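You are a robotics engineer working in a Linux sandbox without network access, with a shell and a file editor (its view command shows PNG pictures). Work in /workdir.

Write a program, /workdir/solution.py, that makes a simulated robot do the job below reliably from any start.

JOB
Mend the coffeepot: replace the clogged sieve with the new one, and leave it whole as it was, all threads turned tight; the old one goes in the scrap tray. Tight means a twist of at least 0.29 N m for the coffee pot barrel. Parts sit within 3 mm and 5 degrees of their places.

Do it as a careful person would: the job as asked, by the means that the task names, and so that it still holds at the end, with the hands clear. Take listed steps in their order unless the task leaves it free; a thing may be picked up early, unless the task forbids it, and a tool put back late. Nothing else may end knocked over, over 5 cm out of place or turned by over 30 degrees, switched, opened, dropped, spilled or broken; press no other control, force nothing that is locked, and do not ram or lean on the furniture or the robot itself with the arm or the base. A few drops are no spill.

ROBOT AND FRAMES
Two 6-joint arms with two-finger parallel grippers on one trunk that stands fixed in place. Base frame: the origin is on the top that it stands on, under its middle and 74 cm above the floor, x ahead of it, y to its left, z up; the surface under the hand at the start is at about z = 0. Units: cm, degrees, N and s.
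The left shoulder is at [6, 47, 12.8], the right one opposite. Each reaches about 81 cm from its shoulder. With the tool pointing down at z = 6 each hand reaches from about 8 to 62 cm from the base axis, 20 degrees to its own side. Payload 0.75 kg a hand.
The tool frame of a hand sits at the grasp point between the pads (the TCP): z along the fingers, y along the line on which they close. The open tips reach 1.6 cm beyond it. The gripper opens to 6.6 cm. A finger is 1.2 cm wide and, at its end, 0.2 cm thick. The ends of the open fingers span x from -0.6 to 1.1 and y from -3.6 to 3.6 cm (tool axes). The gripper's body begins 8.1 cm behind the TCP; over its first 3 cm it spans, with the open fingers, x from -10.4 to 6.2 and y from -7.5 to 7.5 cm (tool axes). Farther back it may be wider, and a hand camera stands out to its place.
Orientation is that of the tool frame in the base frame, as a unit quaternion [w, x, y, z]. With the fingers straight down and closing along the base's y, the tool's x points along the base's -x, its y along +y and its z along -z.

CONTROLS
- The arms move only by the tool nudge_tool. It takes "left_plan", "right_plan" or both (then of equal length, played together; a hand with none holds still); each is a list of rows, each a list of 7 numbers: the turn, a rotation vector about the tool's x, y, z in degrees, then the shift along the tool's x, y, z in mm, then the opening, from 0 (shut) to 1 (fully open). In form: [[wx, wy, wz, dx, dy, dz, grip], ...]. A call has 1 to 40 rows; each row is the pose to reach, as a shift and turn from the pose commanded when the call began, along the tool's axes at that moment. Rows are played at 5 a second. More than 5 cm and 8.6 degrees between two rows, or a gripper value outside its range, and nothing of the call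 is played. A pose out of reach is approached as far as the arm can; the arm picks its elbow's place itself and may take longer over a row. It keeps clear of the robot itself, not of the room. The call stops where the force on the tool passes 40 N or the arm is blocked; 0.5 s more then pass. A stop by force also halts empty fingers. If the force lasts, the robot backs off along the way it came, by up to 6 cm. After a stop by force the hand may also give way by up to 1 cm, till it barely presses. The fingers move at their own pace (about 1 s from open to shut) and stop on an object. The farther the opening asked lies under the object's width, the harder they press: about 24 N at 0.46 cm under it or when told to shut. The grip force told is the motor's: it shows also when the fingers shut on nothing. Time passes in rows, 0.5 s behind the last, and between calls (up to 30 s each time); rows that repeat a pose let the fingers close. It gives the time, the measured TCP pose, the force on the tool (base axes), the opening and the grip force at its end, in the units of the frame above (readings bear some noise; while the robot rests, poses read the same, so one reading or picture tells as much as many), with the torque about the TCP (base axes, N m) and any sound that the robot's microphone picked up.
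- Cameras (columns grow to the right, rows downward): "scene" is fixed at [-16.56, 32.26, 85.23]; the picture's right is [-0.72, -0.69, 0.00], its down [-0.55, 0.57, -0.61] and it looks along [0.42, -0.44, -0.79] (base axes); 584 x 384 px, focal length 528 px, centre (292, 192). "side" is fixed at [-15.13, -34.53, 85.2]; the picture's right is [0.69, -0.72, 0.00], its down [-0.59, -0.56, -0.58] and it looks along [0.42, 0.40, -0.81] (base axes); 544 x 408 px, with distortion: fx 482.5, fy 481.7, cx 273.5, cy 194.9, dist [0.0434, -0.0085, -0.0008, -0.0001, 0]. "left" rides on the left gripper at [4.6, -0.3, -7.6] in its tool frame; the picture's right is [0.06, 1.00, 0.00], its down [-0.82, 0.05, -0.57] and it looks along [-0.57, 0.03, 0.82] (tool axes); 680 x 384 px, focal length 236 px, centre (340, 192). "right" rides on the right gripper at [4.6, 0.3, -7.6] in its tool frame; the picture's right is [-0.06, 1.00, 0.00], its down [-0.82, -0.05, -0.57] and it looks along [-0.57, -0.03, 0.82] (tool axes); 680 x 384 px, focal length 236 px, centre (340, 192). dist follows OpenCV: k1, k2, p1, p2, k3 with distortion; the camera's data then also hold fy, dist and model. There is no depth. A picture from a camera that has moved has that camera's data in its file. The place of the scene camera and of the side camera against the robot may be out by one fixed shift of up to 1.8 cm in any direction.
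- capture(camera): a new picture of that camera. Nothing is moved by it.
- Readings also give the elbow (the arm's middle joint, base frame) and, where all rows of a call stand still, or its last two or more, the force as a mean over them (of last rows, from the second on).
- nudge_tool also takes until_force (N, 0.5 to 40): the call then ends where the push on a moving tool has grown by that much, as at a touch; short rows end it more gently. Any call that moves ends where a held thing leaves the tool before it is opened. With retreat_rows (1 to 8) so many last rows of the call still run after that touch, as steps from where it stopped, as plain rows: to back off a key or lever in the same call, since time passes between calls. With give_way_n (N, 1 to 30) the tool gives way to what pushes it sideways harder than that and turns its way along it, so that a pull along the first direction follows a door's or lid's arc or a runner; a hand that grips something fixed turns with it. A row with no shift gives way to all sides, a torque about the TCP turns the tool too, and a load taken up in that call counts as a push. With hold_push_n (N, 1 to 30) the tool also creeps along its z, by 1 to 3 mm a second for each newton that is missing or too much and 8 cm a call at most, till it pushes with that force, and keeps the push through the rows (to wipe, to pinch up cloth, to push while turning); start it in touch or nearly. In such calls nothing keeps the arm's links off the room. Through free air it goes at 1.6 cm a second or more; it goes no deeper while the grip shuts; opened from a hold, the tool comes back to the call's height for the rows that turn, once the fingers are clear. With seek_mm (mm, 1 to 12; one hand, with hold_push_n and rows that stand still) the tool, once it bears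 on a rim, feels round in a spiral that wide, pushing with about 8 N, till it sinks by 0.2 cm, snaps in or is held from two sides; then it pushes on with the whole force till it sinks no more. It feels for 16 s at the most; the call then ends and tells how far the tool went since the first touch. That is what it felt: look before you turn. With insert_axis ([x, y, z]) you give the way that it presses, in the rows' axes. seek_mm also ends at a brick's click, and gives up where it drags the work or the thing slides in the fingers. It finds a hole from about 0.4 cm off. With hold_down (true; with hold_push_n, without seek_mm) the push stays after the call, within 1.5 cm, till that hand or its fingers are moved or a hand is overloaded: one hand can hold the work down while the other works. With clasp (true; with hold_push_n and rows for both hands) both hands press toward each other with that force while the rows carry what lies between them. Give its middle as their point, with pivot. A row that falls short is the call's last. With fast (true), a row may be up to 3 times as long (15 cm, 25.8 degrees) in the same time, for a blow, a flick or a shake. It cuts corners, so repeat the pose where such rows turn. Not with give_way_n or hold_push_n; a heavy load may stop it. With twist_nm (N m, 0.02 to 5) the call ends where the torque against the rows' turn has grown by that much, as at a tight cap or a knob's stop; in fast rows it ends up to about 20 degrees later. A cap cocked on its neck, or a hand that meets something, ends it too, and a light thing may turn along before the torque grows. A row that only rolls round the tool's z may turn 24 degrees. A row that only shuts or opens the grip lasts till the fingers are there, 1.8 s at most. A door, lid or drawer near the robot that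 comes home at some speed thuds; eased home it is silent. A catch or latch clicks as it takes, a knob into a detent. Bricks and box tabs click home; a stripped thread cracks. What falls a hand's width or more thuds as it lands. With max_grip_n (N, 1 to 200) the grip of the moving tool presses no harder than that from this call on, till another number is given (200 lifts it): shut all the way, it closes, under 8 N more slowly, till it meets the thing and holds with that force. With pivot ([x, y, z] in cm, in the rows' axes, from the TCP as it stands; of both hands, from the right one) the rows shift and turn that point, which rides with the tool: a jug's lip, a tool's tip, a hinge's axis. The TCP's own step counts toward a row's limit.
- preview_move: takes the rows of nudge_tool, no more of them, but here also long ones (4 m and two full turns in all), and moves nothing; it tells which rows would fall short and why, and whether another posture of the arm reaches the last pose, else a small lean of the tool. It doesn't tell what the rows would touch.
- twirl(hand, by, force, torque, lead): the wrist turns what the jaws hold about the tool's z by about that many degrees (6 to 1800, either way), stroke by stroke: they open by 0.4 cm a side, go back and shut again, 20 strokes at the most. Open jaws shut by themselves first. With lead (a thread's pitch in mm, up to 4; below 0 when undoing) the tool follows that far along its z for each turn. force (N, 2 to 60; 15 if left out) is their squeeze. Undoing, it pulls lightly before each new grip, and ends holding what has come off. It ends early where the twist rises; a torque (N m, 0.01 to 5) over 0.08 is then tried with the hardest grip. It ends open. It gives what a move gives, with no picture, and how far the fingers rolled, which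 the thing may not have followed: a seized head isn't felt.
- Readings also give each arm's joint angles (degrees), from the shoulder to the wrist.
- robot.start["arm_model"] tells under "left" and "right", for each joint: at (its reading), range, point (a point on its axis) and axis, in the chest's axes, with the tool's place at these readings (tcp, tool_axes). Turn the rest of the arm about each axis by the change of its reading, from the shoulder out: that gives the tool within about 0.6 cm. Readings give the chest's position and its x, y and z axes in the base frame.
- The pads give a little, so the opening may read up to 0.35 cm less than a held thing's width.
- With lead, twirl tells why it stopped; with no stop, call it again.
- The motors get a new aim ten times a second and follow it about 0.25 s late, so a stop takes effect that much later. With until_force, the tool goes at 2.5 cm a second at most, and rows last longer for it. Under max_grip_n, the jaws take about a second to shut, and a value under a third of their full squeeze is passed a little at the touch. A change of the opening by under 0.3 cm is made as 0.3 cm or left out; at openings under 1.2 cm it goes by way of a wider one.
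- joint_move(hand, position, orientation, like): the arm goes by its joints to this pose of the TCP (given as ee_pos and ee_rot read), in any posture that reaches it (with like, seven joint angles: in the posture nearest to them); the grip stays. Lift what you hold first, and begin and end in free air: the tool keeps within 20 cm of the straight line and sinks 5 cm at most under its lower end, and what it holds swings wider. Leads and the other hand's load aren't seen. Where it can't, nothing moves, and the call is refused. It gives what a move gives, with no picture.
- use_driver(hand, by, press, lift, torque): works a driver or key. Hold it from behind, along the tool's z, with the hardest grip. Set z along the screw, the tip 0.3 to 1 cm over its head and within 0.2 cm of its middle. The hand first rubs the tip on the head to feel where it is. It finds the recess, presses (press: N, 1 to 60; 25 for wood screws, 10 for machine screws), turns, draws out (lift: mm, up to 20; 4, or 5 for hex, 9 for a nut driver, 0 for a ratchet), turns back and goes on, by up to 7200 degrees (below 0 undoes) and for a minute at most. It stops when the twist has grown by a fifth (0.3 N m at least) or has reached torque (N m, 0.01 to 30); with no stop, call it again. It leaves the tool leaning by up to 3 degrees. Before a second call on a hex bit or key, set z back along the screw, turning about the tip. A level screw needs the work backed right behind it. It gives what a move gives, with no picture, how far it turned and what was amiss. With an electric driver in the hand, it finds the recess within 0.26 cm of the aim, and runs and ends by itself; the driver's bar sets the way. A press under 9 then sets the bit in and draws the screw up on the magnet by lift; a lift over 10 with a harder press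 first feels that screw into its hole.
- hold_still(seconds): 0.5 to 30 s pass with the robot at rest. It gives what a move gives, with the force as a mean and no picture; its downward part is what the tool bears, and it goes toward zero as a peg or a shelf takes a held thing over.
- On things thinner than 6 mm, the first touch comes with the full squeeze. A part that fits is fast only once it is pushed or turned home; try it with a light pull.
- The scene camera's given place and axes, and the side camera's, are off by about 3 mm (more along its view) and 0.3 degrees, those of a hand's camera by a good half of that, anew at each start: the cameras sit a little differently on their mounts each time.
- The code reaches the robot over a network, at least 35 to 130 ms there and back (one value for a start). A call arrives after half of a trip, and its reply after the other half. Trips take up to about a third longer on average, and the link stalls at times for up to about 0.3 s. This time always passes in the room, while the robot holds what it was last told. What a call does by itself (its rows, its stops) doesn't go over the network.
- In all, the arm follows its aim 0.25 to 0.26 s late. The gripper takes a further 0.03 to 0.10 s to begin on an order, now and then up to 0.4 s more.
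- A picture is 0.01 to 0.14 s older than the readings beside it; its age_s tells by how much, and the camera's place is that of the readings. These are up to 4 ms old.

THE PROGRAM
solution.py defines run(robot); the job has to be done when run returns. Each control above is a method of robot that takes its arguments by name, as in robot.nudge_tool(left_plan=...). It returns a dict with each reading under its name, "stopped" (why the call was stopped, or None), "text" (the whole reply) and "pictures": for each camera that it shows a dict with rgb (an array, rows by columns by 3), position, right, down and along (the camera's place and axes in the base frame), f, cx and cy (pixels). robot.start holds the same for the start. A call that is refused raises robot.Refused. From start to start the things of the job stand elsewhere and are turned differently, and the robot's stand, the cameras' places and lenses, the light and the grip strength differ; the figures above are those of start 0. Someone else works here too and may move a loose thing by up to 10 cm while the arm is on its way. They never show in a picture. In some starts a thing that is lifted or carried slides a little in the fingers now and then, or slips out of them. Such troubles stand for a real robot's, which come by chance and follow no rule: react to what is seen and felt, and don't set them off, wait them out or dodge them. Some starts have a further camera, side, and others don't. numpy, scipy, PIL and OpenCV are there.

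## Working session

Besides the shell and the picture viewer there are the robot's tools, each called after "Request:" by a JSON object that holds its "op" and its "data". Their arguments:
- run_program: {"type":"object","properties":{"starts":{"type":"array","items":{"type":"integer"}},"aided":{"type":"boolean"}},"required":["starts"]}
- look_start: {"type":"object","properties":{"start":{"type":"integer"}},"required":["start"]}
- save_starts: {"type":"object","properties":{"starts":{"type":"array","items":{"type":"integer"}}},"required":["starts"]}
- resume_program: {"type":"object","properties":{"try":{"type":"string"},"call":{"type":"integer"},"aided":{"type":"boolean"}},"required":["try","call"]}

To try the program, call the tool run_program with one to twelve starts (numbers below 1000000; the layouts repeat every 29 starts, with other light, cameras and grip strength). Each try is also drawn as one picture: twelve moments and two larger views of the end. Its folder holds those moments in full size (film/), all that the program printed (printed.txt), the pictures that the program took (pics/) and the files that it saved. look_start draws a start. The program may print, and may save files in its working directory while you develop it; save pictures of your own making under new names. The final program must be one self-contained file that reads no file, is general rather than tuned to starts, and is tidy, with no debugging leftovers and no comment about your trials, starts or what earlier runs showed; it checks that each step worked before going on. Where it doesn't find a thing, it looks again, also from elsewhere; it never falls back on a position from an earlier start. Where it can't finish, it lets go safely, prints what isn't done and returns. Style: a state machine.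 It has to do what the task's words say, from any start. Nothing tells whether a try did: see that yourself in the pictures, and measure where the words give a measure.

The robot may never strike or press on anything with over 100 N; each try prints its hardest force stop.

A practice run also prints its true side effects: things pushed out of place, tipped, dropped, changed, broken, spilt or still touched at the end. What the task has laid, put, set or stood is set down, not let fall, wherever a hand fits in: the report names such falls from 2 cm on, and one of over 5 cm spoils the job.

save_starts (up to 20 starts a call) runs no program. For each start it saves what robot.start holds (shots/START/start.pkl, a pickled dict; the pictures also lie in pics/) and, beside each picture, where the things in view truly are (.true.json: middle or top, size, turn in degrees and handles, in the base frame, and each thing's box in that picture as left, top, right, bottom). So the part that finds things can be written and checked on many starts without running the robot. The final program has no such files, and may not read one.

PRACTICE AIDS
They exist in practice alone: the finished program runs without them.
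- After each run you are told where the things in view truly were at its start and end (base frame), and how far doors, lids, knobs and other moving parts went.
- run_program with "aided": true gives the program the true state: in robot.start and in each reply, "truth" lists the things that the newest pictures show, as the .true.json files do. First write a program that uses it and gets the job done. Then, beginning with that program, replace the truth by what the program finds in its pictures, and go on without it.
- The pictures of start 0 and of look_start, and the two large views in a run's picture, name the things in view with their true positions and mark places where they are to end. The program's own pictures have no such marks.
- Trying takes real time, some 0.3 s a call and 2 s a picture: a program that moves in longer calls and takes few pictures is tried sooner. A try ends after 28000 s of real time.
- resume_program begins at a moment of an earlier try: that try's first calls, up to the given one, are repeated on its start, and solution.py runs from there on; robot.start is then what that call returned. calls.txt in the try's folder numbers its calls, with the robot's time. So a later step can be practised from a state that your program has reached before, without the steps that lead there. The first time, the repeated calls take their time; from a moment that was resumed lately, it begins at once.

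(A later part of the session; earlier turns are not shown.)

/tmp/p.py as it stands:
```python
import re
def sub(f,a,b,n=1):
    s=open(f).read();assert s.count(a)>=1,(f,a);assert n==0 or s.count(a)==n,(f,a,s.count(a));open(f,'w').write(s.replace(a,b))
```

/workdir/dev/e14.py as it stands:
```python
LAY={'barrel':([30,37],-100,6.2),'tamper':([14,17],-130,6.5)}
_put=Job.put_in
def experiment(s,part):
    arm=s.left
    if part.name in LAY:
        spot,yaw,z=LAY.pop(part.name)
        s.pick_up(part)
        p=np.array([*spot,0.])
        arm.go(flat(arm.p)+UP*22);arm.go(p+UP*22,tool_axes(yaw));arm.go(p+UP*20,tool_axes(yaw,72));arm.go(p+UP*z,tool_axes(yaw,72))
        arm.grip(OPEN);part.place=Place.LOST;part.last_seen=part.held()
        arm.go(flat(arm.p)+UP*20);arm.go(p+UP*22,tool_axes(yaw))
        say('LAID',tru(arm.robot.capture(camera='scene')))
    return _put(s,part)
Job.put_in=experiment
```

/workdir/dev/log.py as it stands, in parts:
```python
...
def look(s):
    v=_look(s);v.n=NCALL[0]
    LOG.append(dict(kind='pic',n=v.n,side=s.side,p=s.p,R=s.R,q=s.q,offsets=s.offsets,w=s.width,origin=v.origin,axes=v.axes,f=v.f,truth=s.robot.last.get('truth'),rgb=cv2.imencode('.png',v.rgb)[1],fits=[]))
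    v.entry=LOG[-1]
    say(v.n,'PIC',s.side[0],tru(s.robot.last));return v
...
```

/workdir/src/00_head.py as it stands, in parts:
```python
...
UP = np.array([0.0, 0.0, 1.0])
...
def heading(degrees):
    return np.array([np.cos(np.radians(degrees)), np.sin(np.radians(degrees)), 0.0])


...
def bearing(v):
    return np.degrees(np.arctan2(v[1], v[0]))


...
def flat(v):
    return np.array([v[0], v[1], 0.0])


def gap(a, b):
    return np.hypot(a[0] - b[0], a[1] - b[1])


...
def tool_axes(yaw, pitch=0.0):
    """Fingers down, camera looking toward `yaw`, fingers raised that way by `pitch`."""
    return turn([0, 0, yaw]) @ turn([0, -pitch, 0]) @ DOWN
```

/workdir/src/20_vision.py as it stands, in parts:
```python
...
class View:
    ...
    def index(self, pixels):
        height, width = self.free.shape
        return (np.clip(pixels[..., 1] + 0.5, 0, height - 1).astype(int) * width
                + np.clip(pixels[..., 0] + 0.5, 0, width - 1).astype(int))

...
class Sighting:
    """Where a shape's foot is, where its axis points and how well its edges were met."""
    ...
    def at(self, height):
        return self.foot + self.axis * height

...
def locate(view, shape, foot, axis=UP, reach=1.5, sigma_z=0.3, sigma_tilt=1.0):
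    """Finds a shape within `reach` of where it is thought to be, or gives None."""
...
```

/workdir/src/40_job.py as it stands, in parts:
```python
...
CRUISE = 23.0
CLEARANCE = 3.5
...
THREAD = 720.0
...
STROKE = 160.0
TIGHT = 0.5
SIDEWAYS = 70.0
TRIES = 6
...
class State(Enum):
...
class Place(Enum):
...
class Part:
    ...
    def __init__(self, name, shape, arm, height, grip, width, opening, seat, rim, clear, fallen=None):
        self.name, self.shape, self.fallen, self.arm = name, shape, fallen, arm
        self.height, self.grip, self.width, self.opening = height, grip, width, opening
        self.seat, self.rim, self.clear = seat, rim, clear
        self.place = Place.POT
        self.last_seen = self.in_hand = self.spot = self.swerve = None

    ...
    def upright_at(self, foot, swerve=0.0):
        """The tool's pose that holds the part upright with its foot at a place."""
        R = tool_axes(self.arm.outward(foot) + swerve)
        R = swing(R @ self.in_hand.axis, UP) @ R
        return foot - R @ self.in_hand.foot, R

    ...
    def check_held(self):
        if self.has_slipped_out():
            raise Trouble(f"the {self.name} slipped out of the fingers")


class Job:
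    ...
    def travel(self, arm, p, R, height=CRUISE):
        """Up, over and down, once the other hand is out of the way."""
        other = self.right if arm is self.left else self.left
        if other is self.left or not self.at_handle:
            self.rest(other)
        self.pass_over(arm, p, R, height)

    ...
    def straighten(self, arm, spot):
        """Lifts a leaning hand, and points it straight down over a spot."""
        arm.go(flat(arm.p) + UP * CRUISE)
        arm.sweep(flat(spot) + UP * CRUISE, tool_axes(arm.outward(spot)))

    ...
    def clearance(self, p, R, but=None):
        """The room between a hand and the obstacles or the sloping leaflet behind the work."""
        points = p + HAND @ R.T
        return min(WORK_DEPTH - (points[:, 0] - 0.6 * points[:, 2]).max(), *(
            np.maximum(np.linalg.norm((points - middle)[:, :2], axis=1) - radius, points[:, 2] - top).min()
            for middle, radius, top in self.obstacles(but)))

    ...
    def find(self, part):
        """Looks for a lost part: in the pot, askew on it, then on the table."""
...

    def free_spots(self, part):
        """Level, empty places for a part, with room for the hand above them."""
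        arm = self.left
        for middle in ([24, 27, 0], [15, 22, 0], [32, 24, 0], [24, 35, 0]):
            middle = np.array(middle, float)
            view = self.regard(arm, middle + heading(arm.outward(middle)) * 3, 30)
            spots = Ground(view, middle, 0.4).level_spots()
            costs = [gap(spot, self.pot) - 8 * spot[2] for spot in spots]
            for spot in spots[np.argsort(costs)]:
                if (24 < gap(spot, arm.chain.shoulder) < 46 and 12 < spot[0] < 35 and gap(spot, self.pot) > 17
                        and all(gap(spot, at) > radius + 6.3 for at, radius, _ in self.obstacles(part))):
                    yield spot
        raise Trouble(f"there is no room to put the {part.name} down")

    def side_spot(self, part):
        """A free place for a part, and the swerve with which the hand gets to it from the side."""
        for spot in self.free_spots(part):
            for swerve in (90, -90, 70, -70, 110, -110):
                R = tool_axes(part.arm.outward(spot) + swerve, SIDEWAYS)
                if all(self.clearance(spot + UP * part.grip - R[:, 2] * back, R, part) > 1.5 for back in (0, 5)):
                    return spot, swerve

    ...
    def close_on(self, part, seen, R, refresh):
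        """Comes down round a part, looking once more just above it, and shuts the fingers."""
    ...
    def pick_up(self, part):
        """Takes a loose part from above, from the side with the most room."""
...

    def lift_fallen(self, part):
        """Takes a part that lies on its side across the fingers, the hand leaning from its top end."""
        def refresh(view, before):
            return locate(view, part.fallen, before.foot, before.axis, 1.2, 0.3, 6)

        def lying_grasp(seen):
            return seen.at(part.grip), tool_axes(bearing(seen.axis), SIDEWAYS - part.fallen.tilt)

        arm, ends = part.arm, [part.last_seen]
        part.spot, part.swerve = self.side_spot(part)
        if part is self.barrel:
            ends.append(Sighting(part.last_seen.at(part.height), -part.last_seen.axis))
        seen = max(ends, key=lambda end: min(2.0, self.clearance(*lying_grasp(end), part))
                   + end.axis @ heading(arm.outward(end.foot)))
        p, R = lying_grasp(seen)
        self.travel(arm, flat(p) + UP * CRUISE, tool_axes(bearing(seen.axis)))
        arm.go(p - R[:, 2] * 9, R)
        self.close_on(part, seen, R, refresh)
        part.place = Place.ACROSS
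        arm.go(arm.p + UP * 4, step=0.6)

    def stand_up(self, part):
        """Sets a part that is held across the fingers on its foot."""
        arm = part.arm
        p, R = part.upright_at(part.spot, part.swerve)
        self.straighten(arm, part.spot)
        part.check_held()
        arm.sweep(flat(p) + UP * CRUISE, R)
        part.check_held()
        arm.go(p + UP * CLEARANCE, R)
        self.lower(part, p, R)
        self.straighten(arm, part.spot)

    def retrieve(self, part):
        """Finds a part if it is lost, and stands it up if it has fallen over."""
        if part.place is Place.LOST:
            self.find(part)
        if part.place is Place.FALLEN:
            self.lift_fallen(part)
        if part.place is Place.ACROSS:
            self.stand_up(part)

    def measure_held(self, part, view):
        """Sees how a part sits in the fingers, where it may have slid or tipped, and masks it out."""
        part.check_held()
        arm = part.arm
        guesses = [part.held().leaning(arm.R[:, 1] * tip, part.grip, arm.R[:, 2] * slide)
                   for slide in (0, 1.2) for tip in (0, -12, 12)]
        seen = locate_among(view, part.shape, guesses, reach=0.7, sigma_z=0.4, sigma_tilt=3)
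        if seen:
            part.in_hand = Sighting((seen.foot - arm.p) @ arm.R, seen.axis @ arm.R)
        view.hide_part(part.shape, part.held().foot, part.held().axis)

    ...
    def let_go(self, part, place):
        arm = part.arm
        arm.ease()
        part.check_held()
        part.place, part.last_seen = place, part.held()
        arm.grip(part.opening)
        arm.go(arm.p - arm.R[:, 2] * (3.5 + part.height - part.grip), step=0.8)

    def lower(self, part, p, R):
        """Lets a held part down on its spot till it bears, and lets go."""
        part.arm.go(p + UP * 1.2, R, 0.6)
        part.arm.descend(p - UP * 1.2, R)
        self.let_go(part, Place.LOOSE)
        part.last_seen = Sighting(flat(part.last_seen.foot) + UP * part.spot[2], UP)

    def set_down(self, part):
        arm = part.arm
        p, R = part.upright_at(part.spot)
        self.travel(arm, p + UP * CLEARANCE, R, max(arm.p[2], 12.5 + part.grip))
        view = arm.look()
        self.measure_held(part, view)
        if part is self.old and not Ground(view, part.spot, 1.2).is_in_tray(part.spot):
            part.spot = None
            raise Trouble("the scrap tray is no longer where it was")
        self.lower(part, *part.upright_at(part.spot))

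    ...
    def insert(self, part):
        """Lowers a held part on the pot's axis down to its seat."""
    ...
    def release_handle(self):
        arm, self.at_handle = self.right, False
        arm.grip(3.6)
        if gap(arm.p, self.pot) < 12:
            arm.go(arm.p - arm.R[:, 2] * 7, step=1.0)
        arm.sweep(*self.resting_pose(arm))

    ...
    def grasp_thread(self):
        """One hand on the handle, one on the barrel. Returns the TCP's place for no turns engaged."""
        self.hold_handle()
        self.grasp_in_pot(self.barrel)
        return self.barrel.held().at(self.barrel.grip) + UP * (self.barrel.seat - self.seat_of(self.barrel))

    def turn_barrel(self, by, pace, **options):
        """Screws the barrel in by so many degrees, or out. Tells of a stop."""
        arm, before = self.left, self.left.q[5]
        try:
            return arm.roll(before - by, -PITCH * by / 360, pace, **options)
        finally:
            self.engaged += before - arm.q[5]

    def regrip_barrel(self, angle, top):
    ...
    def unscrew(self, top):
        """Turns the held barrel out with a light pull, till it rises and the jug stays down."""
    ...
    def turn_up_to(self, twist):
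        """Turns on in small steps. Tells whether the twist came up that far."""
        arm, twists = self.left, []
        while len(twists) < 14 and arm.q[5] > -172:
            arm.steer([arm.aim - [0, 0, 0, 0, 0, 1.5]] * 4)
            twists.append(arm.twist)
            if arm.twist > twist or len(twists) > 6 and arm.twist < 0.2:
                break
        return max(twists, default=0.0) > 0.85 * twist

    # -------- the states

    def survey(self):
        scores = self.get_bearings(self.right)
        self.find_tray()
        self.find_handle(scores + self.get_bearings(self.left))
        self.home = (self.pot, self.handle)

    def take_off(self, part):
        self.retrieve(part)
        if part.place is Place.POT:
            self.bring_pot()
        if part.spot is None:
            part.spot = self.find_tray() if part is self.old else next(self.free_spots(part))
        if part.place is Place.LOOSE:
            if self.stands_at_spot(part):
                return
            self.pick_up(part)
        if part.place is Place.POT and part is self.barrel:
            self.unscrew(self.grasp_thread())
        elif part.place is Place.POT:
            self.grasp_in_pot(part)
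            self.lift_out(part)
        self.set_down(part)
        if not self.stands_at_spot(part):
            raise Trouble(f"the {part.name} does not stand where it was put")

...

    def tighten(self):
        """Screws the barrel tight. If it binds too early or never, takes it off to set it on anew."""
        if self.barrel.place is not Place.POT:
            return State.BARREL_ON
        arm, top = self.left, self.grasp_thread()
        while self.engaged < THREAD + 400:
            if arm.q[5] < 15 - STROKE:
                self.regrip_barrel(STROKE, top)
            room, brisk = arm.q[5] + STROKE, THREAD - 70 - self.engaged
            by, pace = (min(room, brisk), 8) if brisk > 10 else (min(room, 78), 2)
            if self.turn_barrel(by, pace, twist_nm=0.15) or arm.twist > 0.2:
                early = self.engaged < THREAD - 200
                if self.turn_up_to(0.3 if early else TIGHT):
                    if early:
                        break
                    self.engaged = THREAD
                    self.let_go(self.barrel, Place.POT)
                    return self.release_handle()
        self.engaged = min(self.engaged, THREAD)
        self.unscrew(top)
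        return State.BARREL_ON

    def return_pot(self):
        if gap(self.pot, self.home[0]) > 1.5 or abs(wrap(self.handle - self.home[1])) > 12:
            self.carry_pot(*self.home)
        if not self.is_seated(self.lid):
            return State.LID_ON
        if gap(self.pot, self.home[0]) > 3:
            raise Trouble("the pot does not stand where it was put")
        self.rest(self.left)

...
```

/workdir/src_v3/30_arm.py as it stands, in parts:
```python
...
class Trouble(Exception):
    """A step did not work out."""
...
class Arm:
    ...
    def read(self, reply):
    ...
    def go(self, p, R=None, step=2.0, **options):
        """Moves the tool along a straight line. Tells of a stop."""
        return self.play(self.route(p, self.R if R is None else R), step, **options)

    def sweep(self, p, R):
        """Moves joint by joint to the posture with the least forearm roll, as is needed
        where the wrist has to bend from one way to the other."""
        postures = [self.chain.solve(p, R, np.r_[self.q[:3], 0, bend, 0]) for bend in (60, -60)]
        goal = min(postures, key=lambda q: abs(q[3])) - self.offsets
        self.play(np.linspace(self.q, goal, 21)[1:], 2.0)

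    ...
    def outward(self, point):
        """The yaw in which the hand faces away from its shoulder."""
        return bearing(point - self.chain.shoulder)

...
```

```bash
cd /workdir; grep -B6 -A16 "== turn_up_to" runs/038_start24/out.txt | cut -c1-200; grep -A40 "== turn_up_to" runs/038_start24/out.txt | grep PIC | head -2;  grep -B60 "== turn_up_to" runs/038_start24/out.txt | grep PIC | tail -1; cat runs/038_start24/printed.txt | tail -5; ls runs/038_start24
```

```text
391 l roll<regrip_barrel 553s [22.88  2.09 13.86] z [-0.   0.4] q7 159 F [-0.8  4.9 -2.9] Tz 0.01 w 6.59 0.1   
392 l trim<settle 554s [22.64  2.15 13.88] z [-0.   0.8] q7 160 F [-2.6  8.9 -4.2] Tz 0.05 w 6.59 0.0   
393 l grip<regrip_barrel 556s [22.76  2.18 13.89] z [0.1 0.8] q7 160 F [ 1.5 -2.6  1.7] Tz 0.06 w 5.92 32.9   
394 l roll<turn_barrel 561s [22.83  2.18 13.73] z [0.2 0.8] q7 -11 F [ 0.1 -0.1  3.6] Tz 0.07 w 5.88 32.8 {'twist_nm': 0.15}  
395 l roll<turn_barrel 569s [22.82  2.11 13.7 ] z [0.3 0.5] q7 -89 F [-0.4  2.8  0.2] Tz 0.09 w 5.88 33.2 {'twist_nm': 0.15}  
396 l roll<turn_barrel 574s [22.77  2.1  13.65] z [0.1 0.6] q7 -129 F [ 2.2 -6.1  4.7] Tz -0.11 w 5.88 33.1 {'twist_nm': 0.15} stopped in row 22 (left hand): the torque grew by the amount asked; the c
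== turn_up_to [0.5] call 396 engaged 768
397 l turn_up_to<g 576s [22.78  2.1  13.64] z [0.1 0.5] q7 -129 F [ 1.7 -6.7  6.4] Tz 0.09 w 5.88 33.1   
398 l turn_up_to<g 577s [22.82  2.1  13.64] z [0.2 0.5] q7 -130 F [ 2.9 -6.3  4.7] Tz 0.24 w 5.88 33.0   
399 l turn_up_to<g 578s [22.86  2.14 13.66] z [0.1 0.5] q7 -132 F [-2.3  5.9 -0.9] Tz 0.25 w 5.88 33.5   
400 l turn_up_to<g 580s [22.88  2.13 13.66] z [0.2 0.5] q7 -133 F [ 3.2 -6.3  4.3] Tz 0.31 w 5.88 33.2   
401 l turn_up_to<g 581s [22.88  2.14 13.67] z [0.2 0.5] q7 -134 F [-1.7  6.9 -0.2] Tz 0.38 w 5.88 32.7   
402 l turn_up_to<g 583s [22.9   2.13 13.67] z [0.2 0.5] q7 -135 F [ 0.7 -2.2  1. ] Tz 0.45 w 5.88 32.4   
403 l turn_up_to<g 584s [22.88  2.16 13.66] z [0.1 0.6] q7 -138 F [-3.2  8.3 -0.4] Tz 0.43 w 5.88 32.7   
404 l turn_up_to<g 586s [22.88  2.17 13.67] z [0.1 0.6] q7 -139 F [ 1.2 -1.4 -1.1] Tz 0.44 w 5.88 32.1   
405 l turn_up_to<g 587s [22.89  2.17 13.67] z [0.2 0.6] q7 -140 F [ 2.5 -2.6  0.3] Tz 0.36 w 5.88 32.3   
406 l turn_up_to<g 588s [22.89  2.16 13.68] z [0.2 0.6] q7 -143 F [ 2.2 -4.   0.8] Tz 0.18 w 5.85 31.4   
407 l ease<let_go 589s [22.86  2.16 13.67] z [0.2 0.6] q7 -142 F [ 1.6 -4.1  2.4] Tz -0.08 w 5.85 30.6   
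408 l grip<let_go 590s [22.82  2.15 13.67] z [0.2 0.6] q7 -142 F [ 2.3 -5.9  3.2] Tz -0.03 w 6.59 0.0   
409 l go<let_go 592s [22.74  2.02 17.91] z [0.1 0.9] q7 -142 F [-4.1 12.6 -5.4] Tz 0.02 w 6.59 0.0   
== release_handle [] call 409 engaged 720
410 r grip<release_handle 594s [22.65 -4.88  5.66] z [ 6.5 48.3] q7 28 F [0.1 3.  1.4] Tz -0.15 w 3.63 0.1   
411 r go<release_handle 596s [ 21.83 -10.79   9.41] z [ 6.7 48.2] q7 41 F [ 3.7  8.3 -5.1] Tz 0.12 w 3.63 0.1   
418 PIC l jug[23.4,1.8,4.8] y-100 t0 new[23.3,2.0,9.8] y81 t0 tam[13.2,15.5,4.0] y-111 t0 lid[34.9,13.7,2.3] y-79 t0 bar[23.4,2.0,11.7] y133 t0 old[22.9,-18.1,2.0] y-104 t0
423 PIC l jug[23.4,1.8,4.8] y-100 t0 new[23.3,2.0,9.8] y81 t0 tam[13.2,15.5,4.0] y-111 t0 lid[34.9,13.7,2.3] y-79 t0 bar[23.4,2.0,11.7] y133 t0
365 PIC l jug[23.0,1.7,4.8] y-95 t0 new[22.9,1.9,9.9] y86 t0 tam[13.2,15.5,4.0] y-111 t0 lid[34.9,13.7,2.3] y-79 t0 bar[23.0,2.0,12.3] y-176 t0 old[22.9,-18.1,2.0] y-104 t0
calls.txt
film
film.png
log.pkl
out.txt
pics
printed.txt
solution.py
truth.pkl
```

```bash
cd /workdir; cat > /tmp/e4.py <<'E'
import sys;sys.path.insert(0,'/tmp')
from p import sub
J='/workdir/src/40_job.py'
def block(start,end,text):
    a=open(J).read();i=a.index(start);j=a.index(end,i);open(J,'w').write(a[:i]+text+a[j:])
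sub(J,'self.spot = self.swerve = None','self.spot = self.perch = None')
sub(J,'''    def free_spots(self, part):
        """Level, empty places for a part, with room for the hand above them."""''','''    def free_spots(self, part, room=6.3):
        """Level, empty places for a part, with room for the hand above them."""''')
sub(J,'''12 < spot[0] < 35 and gap(spot, self.pot) > 17
                        and all(gap(spot, at) > radius + 6.3 for''','''12 < spot[0] < 35 and gap(spot, self.pot) > 10.7 + room
                        and all(gap(spot, at) > radius + room for''')
sub(J,'''    def side_spot(self, part):
        """A free place for a part, and the swerve with which the hand gets to it from the side."""
        for spot in self.free_spots(part):''','''    def find_perch(self, part):
        """A free place for a part, and the swerve with which the hand gets to it from the side."""
        for spot in self.free_spots(part, 4.0):''')
block('    def lift_fallen(','    def measure_held(','''    def lift_fallen(self, part, ends):
        """Takes a part that lies on its side across the fingers, the hand leaning from its top end.
        `ends` are the ways round that it may be taken."""
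        def refresh(view, before, reach=1.0):
            return locate(view, part.fallen, before.foot, before.axis, reach, 0.3, 6)

        def grasp(end):
            return end.at(part.grip), tool_axes(bearing(end.axis), SIDEWAYS - part.fallen.tilt)

        arm = part.arm
        seen = max(ends, key=lambda end: min(2.0, self.clearance(*grasp(end), part))
                   + 0.5 * end.axis @ heading(arm.outward(end.foot)))
        p, R = grasp(seen)
        self.travel(arm, flat(p) + UP * CRUISE, tool_axes(bearing(seen.axis)))
        arm.go(p - R[:, 2] * 10, R)
        seen = refresh(arm.look(), seen, 3.0)
        if seen is None:
            raise Trouble(f"the {part.name} has rolled away")
        self.close_on(part, seen, grasp(seen)[1], refresh)
        part.place = Place.ACROSS
        arm.go(arm.p + UP * 4, step=0.6)

    def lower_sideways(self, part, p, R):
        """Puts a held part down on its perch with the hand from the side."""
        arm, spot = part.arm, part.perch[0]
        self.straighten(arm, spot)
        part.check_held()
        arm.sweep(flat(p) + UP * CRUISE, R)
        part.check_held()
        arm.go(p + UP * CLEARANCE, R)
        self.lower(part, p, R, spot[2])
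        self.straighten(arm, spot)

    def retrieve(self, part):
        """Finds a part if it is lost, and stands it up if it has fallen over."""
        if part.place is Place.LOST:
            self.find(part)
        if part.place is Place.FALLEN:
            seen, part.perch = part.last_seen, self.find_perch(part)
            self.lift_fallen(part, [seen] + [Sighting(seen.at(part.height), -seen.axis)] * (part is self.barrel))
        if part.place is Place.ACROSS:
            self.lower_sideways(part, *part.upright_at(*part.perch))

    def turn_over(self, part):
        """Lays the held barrel on its side and takes it again to stand it on its other end."""
        self.set_down(part)
        spot, swerve = part.perch = self.find_perch(part)
        self.pick_up(part)
        yaw = part.arm.outward(spot) + swerve
        self.lower_sideways(part, spot + UP * 4.8 - heading(yaw) * 0.7, tool_axes(yaw, SIDEWAYS))
        part.place = Place.FALLEN
        self.lift_fallen(part, [Sighting(spot + UP * part.fallen.level - heading(yaw) * part.height / 2, heading(yaw))])

''')
sub(J,'''    def lower(self, part, p, R):
        """Lets a held part down on its spot till it bears, and lets go."""''','''    def lower(self, part, p, R, level):
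        """Lets a held part down till it bears, and lets go."""''')
sub(J,'''flat(part.last_seen.foot) + UP * part.spot[2], UP)''','''flat(part.last_seen.foot) + UP * level, UP)''')
sub(J,'''        self.lower(part, *part.upright_at(part.spot))''','''        self.lower(part, *part.upright_at(part.spot), part.spot[2])''')
sub(J,'''                self.stand_up(part)
''','''                self.retrieve(part)
''')
sub(J,'''        """Turns on in small steps. Tells whether the twist came up that far."""''','''        """Turns on in small steps till the twist comes up that far. Returns the highest twist met."""''')
sub(J,'''        return max(twists, default=0.0) > 0.85 * twist
''','''        return max(twists, default=0.0)

    def screw_in(self, top):
        """Turns the held barrel in till it binds, or well past the thread's end. Returns the highest twist met."""
        def limit():
            return TIGHT if self.engaged > THREAD - 200 else BINDING

        arm, highest = self.left, 0.0
        while highest < 0.85 * limit() and self.engaged < THREAD + 400:
            if arm.q[5] < 15 - STROKE:
                self.regrip_barrel(STROKE, top)
            room, brisk = arm.q[5] + STROKE, THREAD - 70 - self.engaged
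            by, pace = (min(room, brisk), 8) if brisk > 10 else (min(room, 78), 2)
            if self.turn_barrel(by, pace, twist_nm=0.15) or arm.twist > 0.2:
                highest = max(highest, self.turn_up_to(limit()))
        return highest
''')
sub(J,'''TIGHT = 0.5
''','''BINDING = 0.3
TIGHT = 0.5
''')
block('    def tighten(','    def return_pot(','''    def tighten(self):
        """Screws the barrel tight. If it binds too early, takes it off to set it on anew;
        if it never binds, it is upside down."""
        if self.barrel.place is not Place.POT:
            return State.BARREL_ON
        top = self.grasp_thread()
        twist = self.screw_in(top)
        if twist > 0.72 * TIGHT and self.engaged > THREAD - 200:
            self.engaged = THREAD
            self.let_go(self.barrel, Place.POT)
            return self.release_handle()
        self.engaged = min(self.engaged, THREAD)
        self.unscrew(top)
        if twist < 0.85 * BINDING:
            self.turn_over(self.barrel)
        return State.BARREL_ON

''')
M='/workdir/dev/main.py'
sub(M,"side_spot","find_perch",0)
sub(M,"stand_up","lower_sideways turn_over")
E
python3 /tmp/e4.py; ./rs 046_start33; ./rs 046_start33 423;  ./mk log main state e14; sed -i "s/^LAY=.*/LAY={'tamper':([14,17],-130,6.5)}/" dev/e14.py; ./mk log main state e14
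```

```text
{302: 'BARREL_ON', 423: 'TIGHTEN', 525: 'BARREL_ON', 543: 'TIGHTEN', 642: 'BARREL_ON', 665: 'TIGHTEN', 765: 'BARREL_ON', 783: 'TIGHTEN', 896: 'BARREL_ON', 915: 'TIGHTEN', 1020: 'BARREL_ON', 1039: 'TIGHTEN'}
TIGHTEN
```

Request:
{"op": "resume_program", "data": {"try": "046_start33", "call": 423, "aided": true}}

```text
start 33: the program ran to its end; ended at 1471 s after 516 calls; force stops 0; side effects: none; picture: runs/047_start33/film.png
truly, at the start (base frame, cm): coffee pot jug middle [18.8, 1.0, 4.8], turned -93.0 degrees; new sieve middle [30.6, 21.8, 2.2], turned -131.0 degrees; coffee pot lid middle [18.8, 1.3, 16.5], turned -93.0 degrees; coffee pot barrel middle [18.8, 1.3, 11.7], turned -93.0 degrees; pasado scrap top [18.9, -19.0, 0.4], turned -94.0 degrees; scrap tray middle [18.9, -19.0, 0.9], turned -94.0 degrees; coffee pot leaflet middle [49.4, 10.7, 13.3], turned -92.0 degrees; coffee pot board middle [22.0, 29.7, 0.4], turned -82.0 degrees
truly, at the end (base frame, cm): coffee pot jug middle [18.5, 1.4, 4.8], turned -91.0 degrees; new sieve middle [18.6, 1.7, 9.8], turned 59.0 degrees; coffee tamper middle [18.6, 1.7, 12.6], turned 107.0 degrees; coffee pot lid middle [18.5, 1.7, 16.5], turned -84.0 degrees; coffee pot barrel middle [18.5, 1.7, 11.7], turned 83.0 degrees; clogged sieve middle [19.0, -18.8, 2.0], turned -103.0 degrees; pasado scrap top [18.9, -19.0, 0.4], turned -94.0 degrees; coffee pot board middle [22.6, 29.3, 0.4], turned -80.0 degrees; scrap tray middle [18.9, -19.0, 0.9], turned -94.0 degrees; coffee pot leaflet middle [49.5, 10.7, 13.3], turned -92.0 degrees; blue school t-shirt middle [45.0, 47.5, 3.2], its own corners (two of the hem, then the upper outer ends) [[37.1, 47.0, 0.1],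 [44.3, 47.8, 0.1], [49.9, 37.6, 0.1], [39.5, 55.1, 0.1]], the middle of its top edge [53.4, 45.2, 0.5], 20% lying open
```

```bash
cd /workdir; cat > ev <<'E'
#!/bin/bash
# ev RUN: the events of a run
grep -E "^(####|!!!! [A-Z]|== |LAID|While|Not|TROUB)" runs/$1/out.txt | grep -v "measure_held\|sight_past\|release_handle\|hold_handle" | cut -c1-${W:-130} | sed 's/ engaged [-0-9]*//; s/^== //; s/ call /@/; s/^#### STATE /\n#/' | tr '\n' ';' | sed 's/;;/\n/g'; echo
E
chmod +x ev; ./ev 047_start33; W=150 ./o 047_start33 '1,/== turn_over/d' 'new tam lid old jug' | sed -n '/== lower_sideways/,/== pick_up/p' | grep -v "trim<descend" | head -50
```

```text
;#TIGHTEN@423;tighten []@423;turn_up_to [0.3]@457;turn_up_to [0.5]@471;turn_up_to [0.5]@496;unscrew [array([22.84,  2.02, 13.56])]@503;turn_over ['barrel']@525;set_down ['barrel']@525;find_perch ['barrel']@538;pick_up ['barrel']@551;lower_sideways ['barrel', array([32.3 , 42.09,  4.8 ]), '']@568;lift_fallen ['barrel', '']@586
#BARREL_ON@605;put_in ['barrel']@605;lower_sideways ['barrel', array([32.39, 41.48,  5.22]), '']@605;pick_up ['barrel']@620;insert ['barrel']@637;is_seated ['barrel']@659
#TIGHTEN@662;tighten []@662;turn_up_to [0.5]@708
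#TAMPER_IN@722;pick_up ['tamper']@722;LAID jug[23.3,1.9,4.8] y-104 t0 new[23.4,2.1,9.8] y46 t0 tam[14.5,15.5,1.8] y123 t102 lid[21.8,25.0,3.1] y-83 t0 bar[23.4,2.1,11.7;put_in ['tamper']@747;find ['tamper']@747;search_table ['tamper', array([ 9.88, 11.59,  4.82])]@747;find_perch ['tamper']@789;lift_fallen ['tamper', '']@793;lower_sideways ['tamper', array([17.58, 16.25,  7.69]), '']@808;pick_up ['tamper']@822;insert ['tamper']@836;is_seated ['tamper']@867
#LID_ON@870;put_in ['lid']@870;pick_up ['lid']@870;insert ['lid']@885;is_seated ['lid']@908
#RETURN_POT@911;return_pot []@911;carry_pot [array([19.19,  1.11,  0.  ]), np.float64(-94.0)]@911;is_seated ['lid']@934;TROUBLES [];
== lower_sideways ['barrel', array([32.3 , 42.09,  4.8 ]), ''] call 568 engaged 0
569 l go<straighten 886s [26.19 33.36 22.96] z [ 0.8 -0.3] q -0 90 32 F [ 1.2  0.1 -6.6] Tz -0.04 w 5.86 32.6   
570 l sweep<straighten 888s [32.35 41.24 22.78] z [-0.7  0. ] q -0 91 3 F [-7.2  1.5 -6.9] Tz 0.06 w 5.86 32.8   
571 l sweep<lower_sideways 893s [32.4  42.21 22.95] z [  7.1 -53.4] q 62 100 -120 F [ 2.  -0.4  3.2] Tz 0.24 w 5.86 32.6   
572 l go<lower_sideways 895s [32.4  41.95  8.55] z [  7.5 -53.3] q 61 84 -148 F [1.7 3.9 4.1] Tz -0.19 w 5.86 32.9   
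573 l go<lower 897s [32.38 42.04  6.  ] z [  7.5 -53.5] q 62 82 -153 F [0.6 0.6 3.5] Tz -0.17 w 5.86 33.2   
582 l ease<let_go 904s [32.3  42.06  3.55] z [  8.1 -53.3] q 63 79 -158 F [2.5 2.2 3.9] Tz -0.07 w 5.82 31.0   
583 l grip<let_go 905s [32.28 42.07  3.5 ] z [  8.  -53.3] q 63 79 -158 F [2.  1.2 0.9] Tz -0.01 w 6.59 0.1   
584 l go<let_go 907s [31.74 46.26  5.05] z [  7.9 -53.1] q 55 84 -155 F [-0.6 -2.4 -6.7] Tz 0.17 w 6.59 0.1   
585 l go<straighten 909s [31.53 46.37 22.97] z [  7.9 -53. ] q 57 106 -124 F [-0.1 -0.4 -6.4] Tz 0.13 w 6.59 0.0   
586 l sweep<straighten 914s [32.51 41.56 23.09] z [ 0.1 -0.8] q 1 90 2 F [ 0.5  0.9 -3.5] Tz -0.01 w 6.59 0.0   
== lift_fallen ['barrel', ''] call 586 engaged 0
587 l go<pass_over 918s [32.87 39.45 22.77] z [-0.3  0.4] q -1 90 -63 F [-4.9  2.6 -2.8] Tz -0.01 w 6.59 0.1   
588 l go<lift_fallen 920s [32.93 35.99 12.45] z [-2.8 19.4] q -15 82 -42 F [ 1.6 -0.2  3.9] Tz 0.05 w 6.59 0.1   
590 PIC l bar[32.3,40.6,3.0] y-173 t90
    fit FALLEN_BARREL [32.3  43.8   2.71] ax [  6.5 -56.9] top [32.65 40.72  2.63] sc 0.69 d [ 0.25 -0.68 -0.37] 3.0
591 l go<settle 923s [33.12 36.92  7.67] z [-2.5 19.7] q -17 72 -42 F [ 1.5 -1.9  4.9] Tz 0.1 w 6.59 0.0   
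593 PIC l bar[32.3,40.6,3.0] y-173 t90
    fit FALLEN_BARREL [32.26 43.72  2.75] ax [  6.5 -56.9] top [32.61 40.64  2.7 ] sc 0.75 d [-0.04 -0.07  0.07] 1.0
594 l trim<settle 925s [33.   37.04  7.08] z [-2.2 19.4] q -17 70 -42 F [ 0.7 -1.1  4. ] Tz 0.04 w 6.59 0.0   
603 l ease<close_on 933s [32.78 38.57  2.77] z [-2.7 19.3] q -18 62 -41 F [-0.4  1.   0. ] Tz -0.05 w 6.59 0.0   
604 l grip<close_on 935s [32.79 38.53  2.75] z [-2.6 19.2] q -18 61 -41 F [-1.3  0.2  0.1] Tz -0.03 w 5.66 32.9   
605 l go<lift_fallen 937s [32.81 38.52  6.83] z [-2.2 18.9] q -17 69 -44 F [-0.4  1.5 -7.3] Tz -0.06 w 5.66 32.6   
#### STATE BARREL_ON call 605
== put_in ['barrel'] call 605 engaged 0
== lower_sideways ['barrel', array([32.39, 41.48,  5.22]), ''] call 605 engaged 0
606 l go<straighten 940s [32.77 38.54 22.93] z [-2.2 18.9] q -16 99 -53 F [ 0.2  0.9 -5.8] Tz -0.05 w 5.66 32.8   
607 l sweep<straighten 943s [32.32 41.33 23.14] z [0.1 0.1] q -0 91 3 F [ 8.7 -2.6  4.6] Tz -0.02 w 5.66 32.8   
608 l sweep<lower_sideways 948s [32.45 41.46 22.7 ] z [  7.5 -53.7] q 63 99 -120 F [ 2.4 -0.9  3. ] Tz 0.19 w 5.66 32.9   
609 l go<lower_sideways 950s [32.45 41.39  8.95] z [  7.7 -53.7] q 63 85 -148 F [1.4 2.3 3.3] Tz -0.19 w 5.66 33.1   
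610 l go<lower 952s [32.59 41.43  6.46] z [  7.9 -53.8] q 64 83 -153 F [1.5 1.4 2.8] Tz -0.13 w 5.66 32.5   
616 l ease<let_go 956s [32.63 41.5   5.09] z [  8.6 -53.7] q 65 81 -156 F [-3.6  0.4  6. ] Tz 0.02 w 5.66 32.4   
617 l grip<let_go 958s [32.57 41.4   4.94] z [  8.3 -53.8] q 64 81 -156 F [-2.2 -0.5  2.3] Tz 0.1 w 6.59 0.1   
618 l go<let_go 960s [31.91 45.56  6.32] z [  8.1 -53.8] q 57 86 -154 F [-0.5 -1.8 -7. ] Tz 0.15 w 6.59 0.0   
619 l go<straighten 962s [31.79 45.58 22.86] z [  8.2 -53.8] q 60 105 -124 F [ 0.9 -0.9 -6.1] Tz 0.2 w 6.59 0.1   
620 l sweep<straighten 967s [32.47 41.62 23.13] z [-0.2 -0.1] q 0 91 2 F [ 0.5  0.4 -4.8] Tz -0.01 w 6.59 0.1   
== pick_up ['barrel'] call 620 engaged 0
== lower_sideways ['tamper', array([17.58, 16.25,  7.69]), ''] call 808 engaged 720
809 l go<straighten 1303s [16.96 18.95 22.9 ] z [-17.3 -25. ] q 32 78 102 F [-0.4 -0.8 -7.5] Tz 0.13 w 1.86 33.0   
810 l sweep<straighten 1308s [18.48 16.16 22.72] z [-0.2  0.4] q -0 90 3 F [-3.   8.4 -5.8] Tz 0.01 w 1.86 32.9   
811 l sweep<lower_sideways 1313s [17.58 16.27 23.04] z [51.8  1.3] q -62 92 119 F [ 1.5 -1.5  2.6] Tz -0.2 w 1.86 32.5   
812 l go<lower_sideways 1315s [17.52 16.22 11.32] z [51.9  1.3] q -63 82 140 F [-1.3 -0.9  3.4] Tz 0.2 w 1.86 33.1   
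813 l go<lower 1317s [17.82 16.2   8.89] z [51.8  1.1] q -65 79 144 F [-0.9 -0.5  3.9] Tz 0.19 w 1.86 32.6   
818 l ease<let_go 1321s [17.58 16.18  7.97] z [52.   0.6] q -65 78 146 F [0.8 2.7 2.6] Tz -0.23 w 1.86 32.7   
819 l grip<let_go 1322s [17.55 16.26  7.94] z [52.   0.9] q -65 78 147 F [-2.3 -1.7  2.3] Tz 0.15 w 3.34 0.1   
820 l go<let_go 1324s [13.66 16.29  9.74] z [51.9  0.8] q -59 84 145 F [ 1.6  0.6 -6.8] Tz -0.23 w 3.34 0.1   
821 l go<straighten 1326s [13.57 16.31 22.98] z [51.8  1. ] q -59 98 123 F [ 0.9 -0.4 -5.3] Tz -0.14 w 3.34 0.0   
822 l sweep<straighten 1331s [18.31 16.16 22.95] z [-0.1  0.1] q -0 90 3 F [-1.2  0.7 -5. ] Tz 0.0 w 3.34 0.1   
== pick_up ['tamper'] call 822 engaged 720
```

View /workdir/runs/047_start33/film.png

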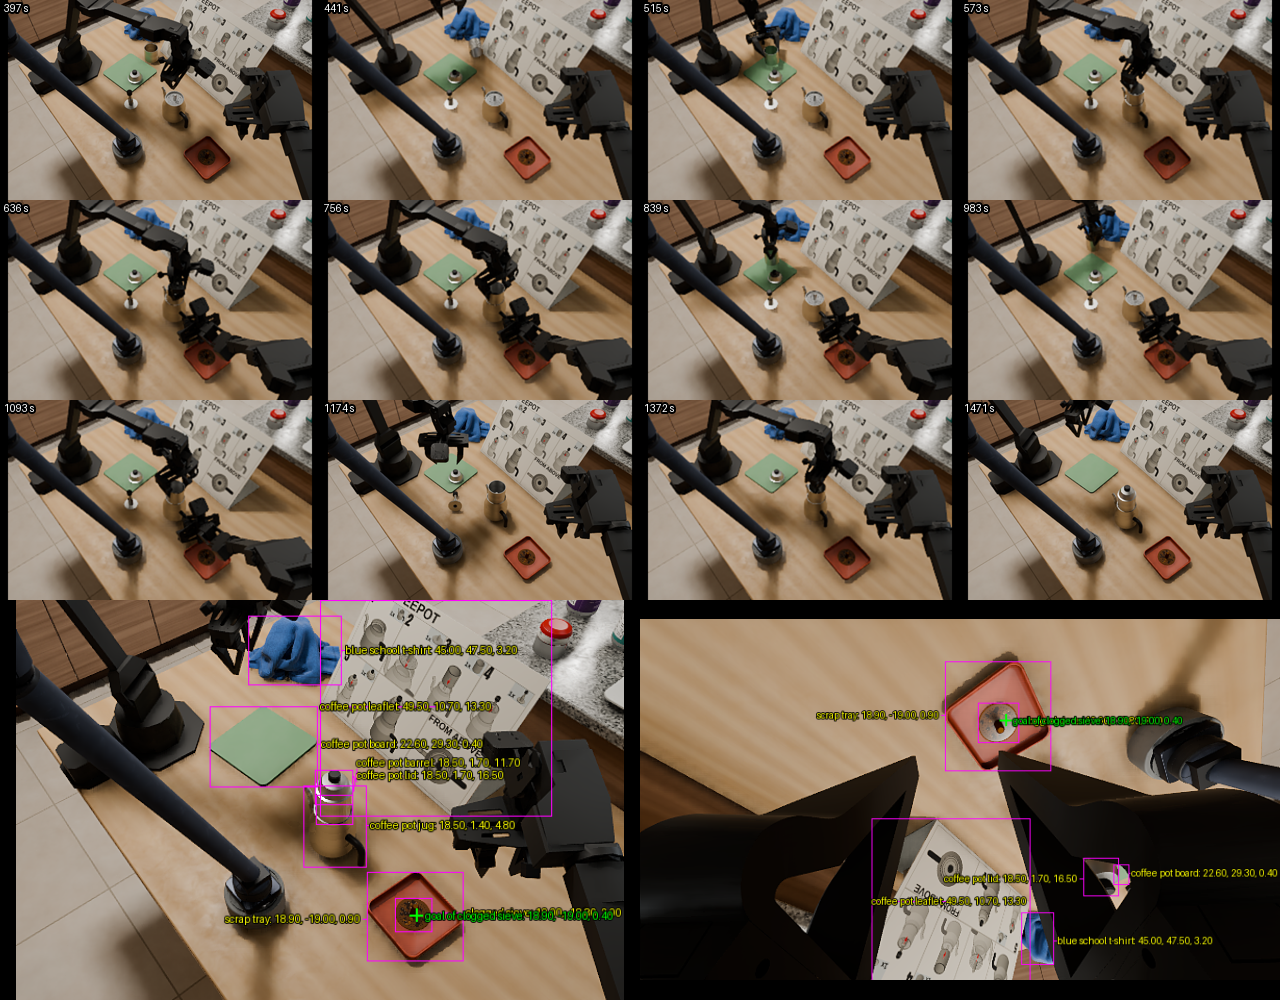

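```bash
cd /workdir; W=150 ./o 047_start33 '1,/^LAID/d;/== lower_sideways/,$d' 'new bar lid old jug' | grep -v "pass_over\|NONE" | head -60;  W=150 ./o 047_start33 '1,/^836 /d;/^870 /,$d' 'new bar lid old jug' | grep -v "pass_over\|NONE" | head -50
```

```text
== put_in ['tamper'] call 747 engaged 720
== find ['tamper'] call 747 engaged 720
== search_table ['tamper', array([ 9.88, 11.59,  4.82])] call 747 engaged 720
751 PIC l tam[14.5,15.5,1.8] y123 t102
    fit FALLEN_TAMPER [12.75 12.33  1.89] ax [33.7 45.8] top [15.1  15.53  1.39] sc 0.44 d [ 5.22  3.94 -2.61] 14
754 PIC l tam[14.5,15.5,1.8] y123 t102
    fit FALLEN_TAMPER [12.74 12.44  2.2 ] ax [32.8 44.8] top [15.04 15.57  1.2 ] sc 0.40 d [-0.06  0.04 -0.19] 2
758 PIC l tam[14.5,15.5,1.8] y123 t102
    fit FALLEN_TAMPER [12.68 12.58  3.11] ax [33.8 44.8] top [15.03 15.71  2.28] sc 0.42 d [-0.97  0.71 -1.72] 14
761 PIC l tam[14.5,15.5,1.8] y123 t102
    fit FALLEN_TAMPER [12.68 12.58  2.43] ax [33.5 43.7] top [15.02 15.63  1.33] sc 0.41 d [-0.01 -0.08 -0.95] 2
765 PIC l tam[14.5,15.5,1.8] y123 t102
    fit FALLEN_TAMPER [ 1.27 -2.86  2.97] ax [ 45.  -33.8] top [ 4.41 -5.22  2.22] sc 0.32 d [-11.59 -11.22  -1.78] 14
769 PIC l tam[14.5,15.5,1.8] y123 t102
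773 PIC l tam[14.5,15.5,1.8] y123 t102
    fit FALLEN_TAMPER [12.75 12.65  2.96] ax [33.3 45.1] top [15.08 15.79  2.12] sc 0.51 d [-0.92 -8.21 -1.88] 14
776 PIC l tam[14.5,15.5,1.8] y123 t102
    fit FALLEN_TAMPER [12.64 12.63  2.44] ax [33.7 43.5] top [14.99 15.67  1.33] sc 0.42 d [-0.09 -0.13 -0.79] 2
780 PIC l tam[14.5,15.5,1.8] y123 t102
    fit TAMPER [12.24 14.57  0.63] ax [-11.6  -1.3] top [11.63 14.5   3.57] sc 0.31 d [-13.37  -0.5    0.07] 14
784 PIC l tam[14.5,15.5,1.8] y123 t102
    fit FALLEN_TAMPER [12.56 12.64  2.01] ax [32.8 44.4] top [14.85 15.74  0.94] sc 0.33 d [-10.15   0.74  -3.06] 14
789 PIC l tam[14.5,15.5,1.8] y123 t102
    fit FALLEN_TAMPER [12.64 12.56  2.43] ax [33.7 43.4] top [14.99 15.59  1.3 ] sc 0.45 d [ 0.14 -0.15  0.36] 2
== find_perch ['tamper'] call 789 engaged 720
793 PIC l tam[14.5,15.5,1.8] y123 t102
   -> (array([18.4, 16.2,  0. ]), 70)
== lift_fallen ['tamper', ''] call 793 engaged 720
795 l go<lift_fallen 1286s [19.86 21.92  9.13] z [-18.6 -24.1] q 38 61 73 F [ 1.1 -0.5  4.2] Tz -0.18 w 6.58 0.0   
797 PIC l tam[14.5,15.5,1.8] y123 t102
    fit FALLEN_TAMPER [12.5  12.41  1.85] ax [32.  46.1] top [14.73 15.63  1.03] sc 0.51 d [-0.26  0.04 -0.27] 3.0
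798 l grip<close_on 1289s [19.87 21.96  9.04] z [-18.6 -24.3] q 38 60 73 F [ 1.2 -0.8  4.5] Tz -0.12 w 3.26 0.0   
799 l go<settle 1291s [18.06 20.29  4.28] z [-17.4 -25.1] q 46 48 70 F [ 2.7 -1.   5.1] Tz -0.15 w 3.26 0.0   
801 PIC l tam[14.5,15.5,1.8] y123 t102
    fit FALLEN_TAMPER [12.51 12.46  1.69] ax [32.6 46.6] top [14.79 15.72  1.22] sc 0.42 d [0.06 0.09 0.2 ] 1.0
802 l trim<descend 1293s [17.73 19.83  3.47] z [-17.3 -25.1] q 47 46 69 F [1.7 0.1 5.1] Tz -0.15 w 3.26 0.1   
803 l trim<descend 1294s [17.31 19.39  2.62] z [-17.3 -25.1] q 49 44 67 F [ 2.5 -0.3  5. ] Tz -0.14 w 3.26 0.0   
804 l trim<descend 1295s [17.01 18.97  1.73] z [-17.1 -24.7] q 50 42 67 F [1.6 0.  5. ] Tz -0.17 w 3.26 0.0   
805 l trim<descend 1296s [16.93 18.86  1.62] z [-17.3 -25. ] q 51 42 66 F [ 1.  -0.5  5.2] Tz -0.07 w 3.26 0.2   
806 l ease<close_on 1297s [16.93 18.87  1.61] z [-17.3 -24.9] q 51 42 66 F [ 3.5 -0.4  3.9] Tz -0.18 w 3.26 0.0   
807 l grip<close_on 1298s [16.87 18.86  1.6 ] z [-17.4 -24.9] q 51 42 66 F [ 0.1 -1.   0.5] Tz 0.06 w 1.86 33.3   
808 l go<lift_fallen 1300s [16.95 18.85  5.73] z [-17.6 -24.8] q 44 49 76 F [-1.2  0.  -7.3] Tz 0.12 w 1.84 33.6   
== insert ['tamper'] call 836 engaged 720
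== sight_past ['tamper'] call 836 engaged 720
840 PIC l tam[28.6,4.4,21.6] y93 t1
== measure_held ['tamper', ''] call 840 engaged 720
    fit TAMPER [29.    4.39 17.62] ax [ 0.4 -0.1] top [29.02  4.38 20.62] sc 0.66 d [-0.02 -0.   -0.13] 0.7
   -> in hand [ 0.36 -0.03  7.12] [0.5 0.2]
    fit OPEN_POT [23.78  2.16 -0.31] ax [ 0.1 -0.4] top [23.79  2.06 14.49] sc 0.60 d [ 0.61 -0.21 -0.31] 2.0
843 PIC l tam[17.7,-0.1,21.9] y93 t1
== measure_held ['tamper', ''] call 843 engaged 720
    fit TAMPER [18.22 -0.09 17.91] ax [-0.5 -0.2] top [18.19 -0.1  20.91] sc 0.57 d [ 0.04  0.01 -0.03] 0.7
   -> in hand [0.35 0.04 7.15] [ 0.6 -0.2]
    fit OPEN_POT [23.85  2.07  0.18] ax [-0.4  0.2] top [23.76  2.12 14.98] sc 0.62 d [-0.04  0.07  0.18] 2.0
   -> [23.85  2.12 14.73]
844 l go<insert 1360s [23.92  1.73 23.8 ] z [-0.6  0.8] q 0 107 3 F [  7.1 -19.7   8.4] Tz 0.03 w 1.82 33.6   
845 l trim<settle 1361s [24.    1.81 22.4 ] z [-0.6  0.6] q 0 103 3 F [  6.1 -18.8   7.1] Tz 0.04 w 1.82 32.7   
846 l trim<settle 1362s [24.04  1.72 22.35] z [-0.7  0.1] q 1 102 3 F [  4.2 -13.7   3.7] Tz 0.0 w 1.82 32.7   
847 l trim<descend 1363s [24.08  1.88 21.83] z [-0.2  0.6] q -0 102 3 F [  7.3 -18.6   5.9] Tz 0.03 w 1.82 33.3   
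848 l trim<descend 1363s [23.82  1.67 21.8 ] z [-0.7  0.2] q 1 101 3 F [  5.2 -16.    6.3] Tz -0.03 w 1.82 33.0   
849 l trim<descend 1364s [24.05  1.78 21.33] z [-0.1  0.6] q -0 101 3 F [  6.9 -16.2   6.2] Tz 0.03 w 1.82 33.3   
850 l trim<descend 1365s [23.97  1.73 20.23] z [-0.4  0.8] q 0 99 3 F [  6.4 -17.7   5.8] Tz 0.03 w 1.82 33.3   
851 l trim<descend 1366s [23.94  1.77 19.55] z [-0.4  0.6] q 0 97 3 F [  6.  -17.6   5.2] Tz 0.03 w 1.82 33.0   
852 l trim<descend 1368s [24.02  1.77 18.61] z [-0.3  0.4] q 0 95 3 F [  5.7 -17.6   3.9] Tz 0.04 w 1.82 33.0   
853 l trim<descend 1369s [24.06  1.75 17.77] z [-0.3  0.2] q 0 93 3 F [  6.8 -15.9   4.2] Tz 0.03 w 1.82 32.9   
854 l trim<descend 1370s [24.    1.73 16.89] z [-0.4  0.1] q 0 91 3 F [  5.6 -13.9   3.6] Tz 0.06 w 1.82 33.2   
855 l trim<descend 1371s [23.98  1.73 16.57] z [-0.5  0.1] q 0 90 3 F [  6.  -15.7   4. ] Tz 0.01 w 1.82 32.7   
856 l trim<descend 1372s [23.98  1.74 16.33] z [-0.5  0.1] q 0 90 3 F [  5.2 -13.7   2.9] Tz -0.01 w 1.82 33.2   
857 l trim<descend 1372s [24.    1.74 15.95] z [-0.5  0. ] q 0 89 3 F [  4.8 -14.6   3.5] Tz 0.0 w 1.82 32.7   
858 l trim<descend 1373s [24.02  1.78 15.73] z [-0.4 -0.1] q 0 88 3 F [  5.3 -15.4   5. ] Tz 0.01 w 1.82 32.9   
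859 l trim<descend 1374s [24.    1.79 15.73] z [-0.1 -1. ] q 0 87 3 F [  6.5 -12.7   7.9] Tz 0.03 w 1.82 32.9   
860 l trim<descend 1375s [23.97  1.7  15.88] z [-0.3 -0.1] q 0 89 3 F [-5.4 14.6 -4.9] Tz 0.02 w 1.82 33.4   
861 l trim<descend 1376s [23.97  1.65 15.75] z [-0.3  0.2] q 0 89 3 F [-5.6 15.1 -1.9] Tz 0.0 w 1.82 32.5   
862 l trim<descend 1376s [23.97  1.66 15.74] z [-0.3  0.3] q 0 89 3 F [-4.5 11.8 -0.2] Tz -0.02 w 1.82 32.6   
863 l trim<descend 1377s [23.96  1.68 15.73] z [-0.4  0.4] q 0 89 3 F [-4.1  8.8  5.1] Tz 0.01 w 1.82 32.8   
864 l trim<descend 1378s [23.98  1.69 15.71] z [-0.5  0.8] q 0 90 3 F [-6.5 10.7  6.8] Tz -0.04 w 1.78 33.3   
865 l ease<let_go 1379s [23.98  1.7  15.71] z [-0.7  0.8] q 0 90 3 F [-3.   7.5  5.7] Tz 0.0 w 1.78 33.0   
866 l grip<let_go 1380s [23.99  1.69 15.71] z [-0.7  0.8] q 0 90 3 F [ 3.2 -6.9  4.3] Tz 0.02 w 3.28 0.0   
867 l go<let_go 1382s [24.14  1.4  19.36] z [-0.7  0.9] q 0 98 3 F [-6.5 15.3 -6.9] Tz 0.02 w 3.28 0.1   
== is_seated ['tamper'] call 867 engaged 720
```

```bash
cd /workdir; for d in runs/03[6-9]_* runs/040_*; do t=$(grep "^TROUBLES" $d/out.txt | cut -c10-260); [ "$t" != "[]" ] && echo "$(basename $d) $t"; n=$(grep -c "== search_table" $d/out.txt); m=$(grep -c "== search_pot" $d/out.txt); [ $n -gt 1 -o $m -gt 2 ] && echo "$(basename $d) searches $n pot $m: $(grep '== search_table' $d/out.txt | tail -n +2 | cut -c16-80 | tr '\n' ';')"; done; cat sm
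```

```text
037_start21 ['SIEVE_IN@284: the new sieve is no longer where it was']
038_start23 ['BARREL_ON@314: the barrel is no longer where it was']
038_start23 searches 2 pot 2:  ['barrel', array([25.55, 28.88,  0.78])] call 324 engaged 0;
038_start27 ['BARREL_ON@336: the left arm was stopped: stopped in row 7 (left hand): the held thing', 'BARREL_ON@371: the barrel is not to be seen', 'BARREL_ON@405: the barrel is not to be seen', 'BARREL_ON@439: the barrel is not to be seen']
038_start27 searches 4 pot 2:  ['barrel', array([32.54, 35.3 , 14.4 ])] call 344 engaged 0; ['barrel', array([32.54, 35.3 , 14.4 ])] call 378 engaged 0; ['barrel', array([32.54, 35.3 , 14.4 ])] call 412 engaged 0;
039_start27 
040_start34 ['TAMPER_IN@424: the tamper is no longer where it was']
040_start34 searches 2 pot 2:  ['tamper', array([15.62, 16.97,  0.01])] call 434 engaged 720;
#!/bin/bash
# sm RUN: one summary per start
for d in /workdir/runs/$1*/; do echo "$(basename $d) last=$(grep '^#### STATE' $d/out.txt | tail -1 | cut -d' ' -f3) $(grep -c '^Not done' $d/out.txt | sed 's/1/NOTDONE/;s/0//') Tz=$(grep 'l turn_up_to' $d/out.txt | tail -1 | sed 's/.*Tz \([-0-9.]*\) w [0-9.]* \([0-9.]*\).*/\1 grip \2/') $(grep '== turn_up_to' $d/out.txt | sed 's/.*engaged//' | tr -d '\n') $(grep '^TROUBLES' $d/out.txt | cut -c10-${W:-500})"; done
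```

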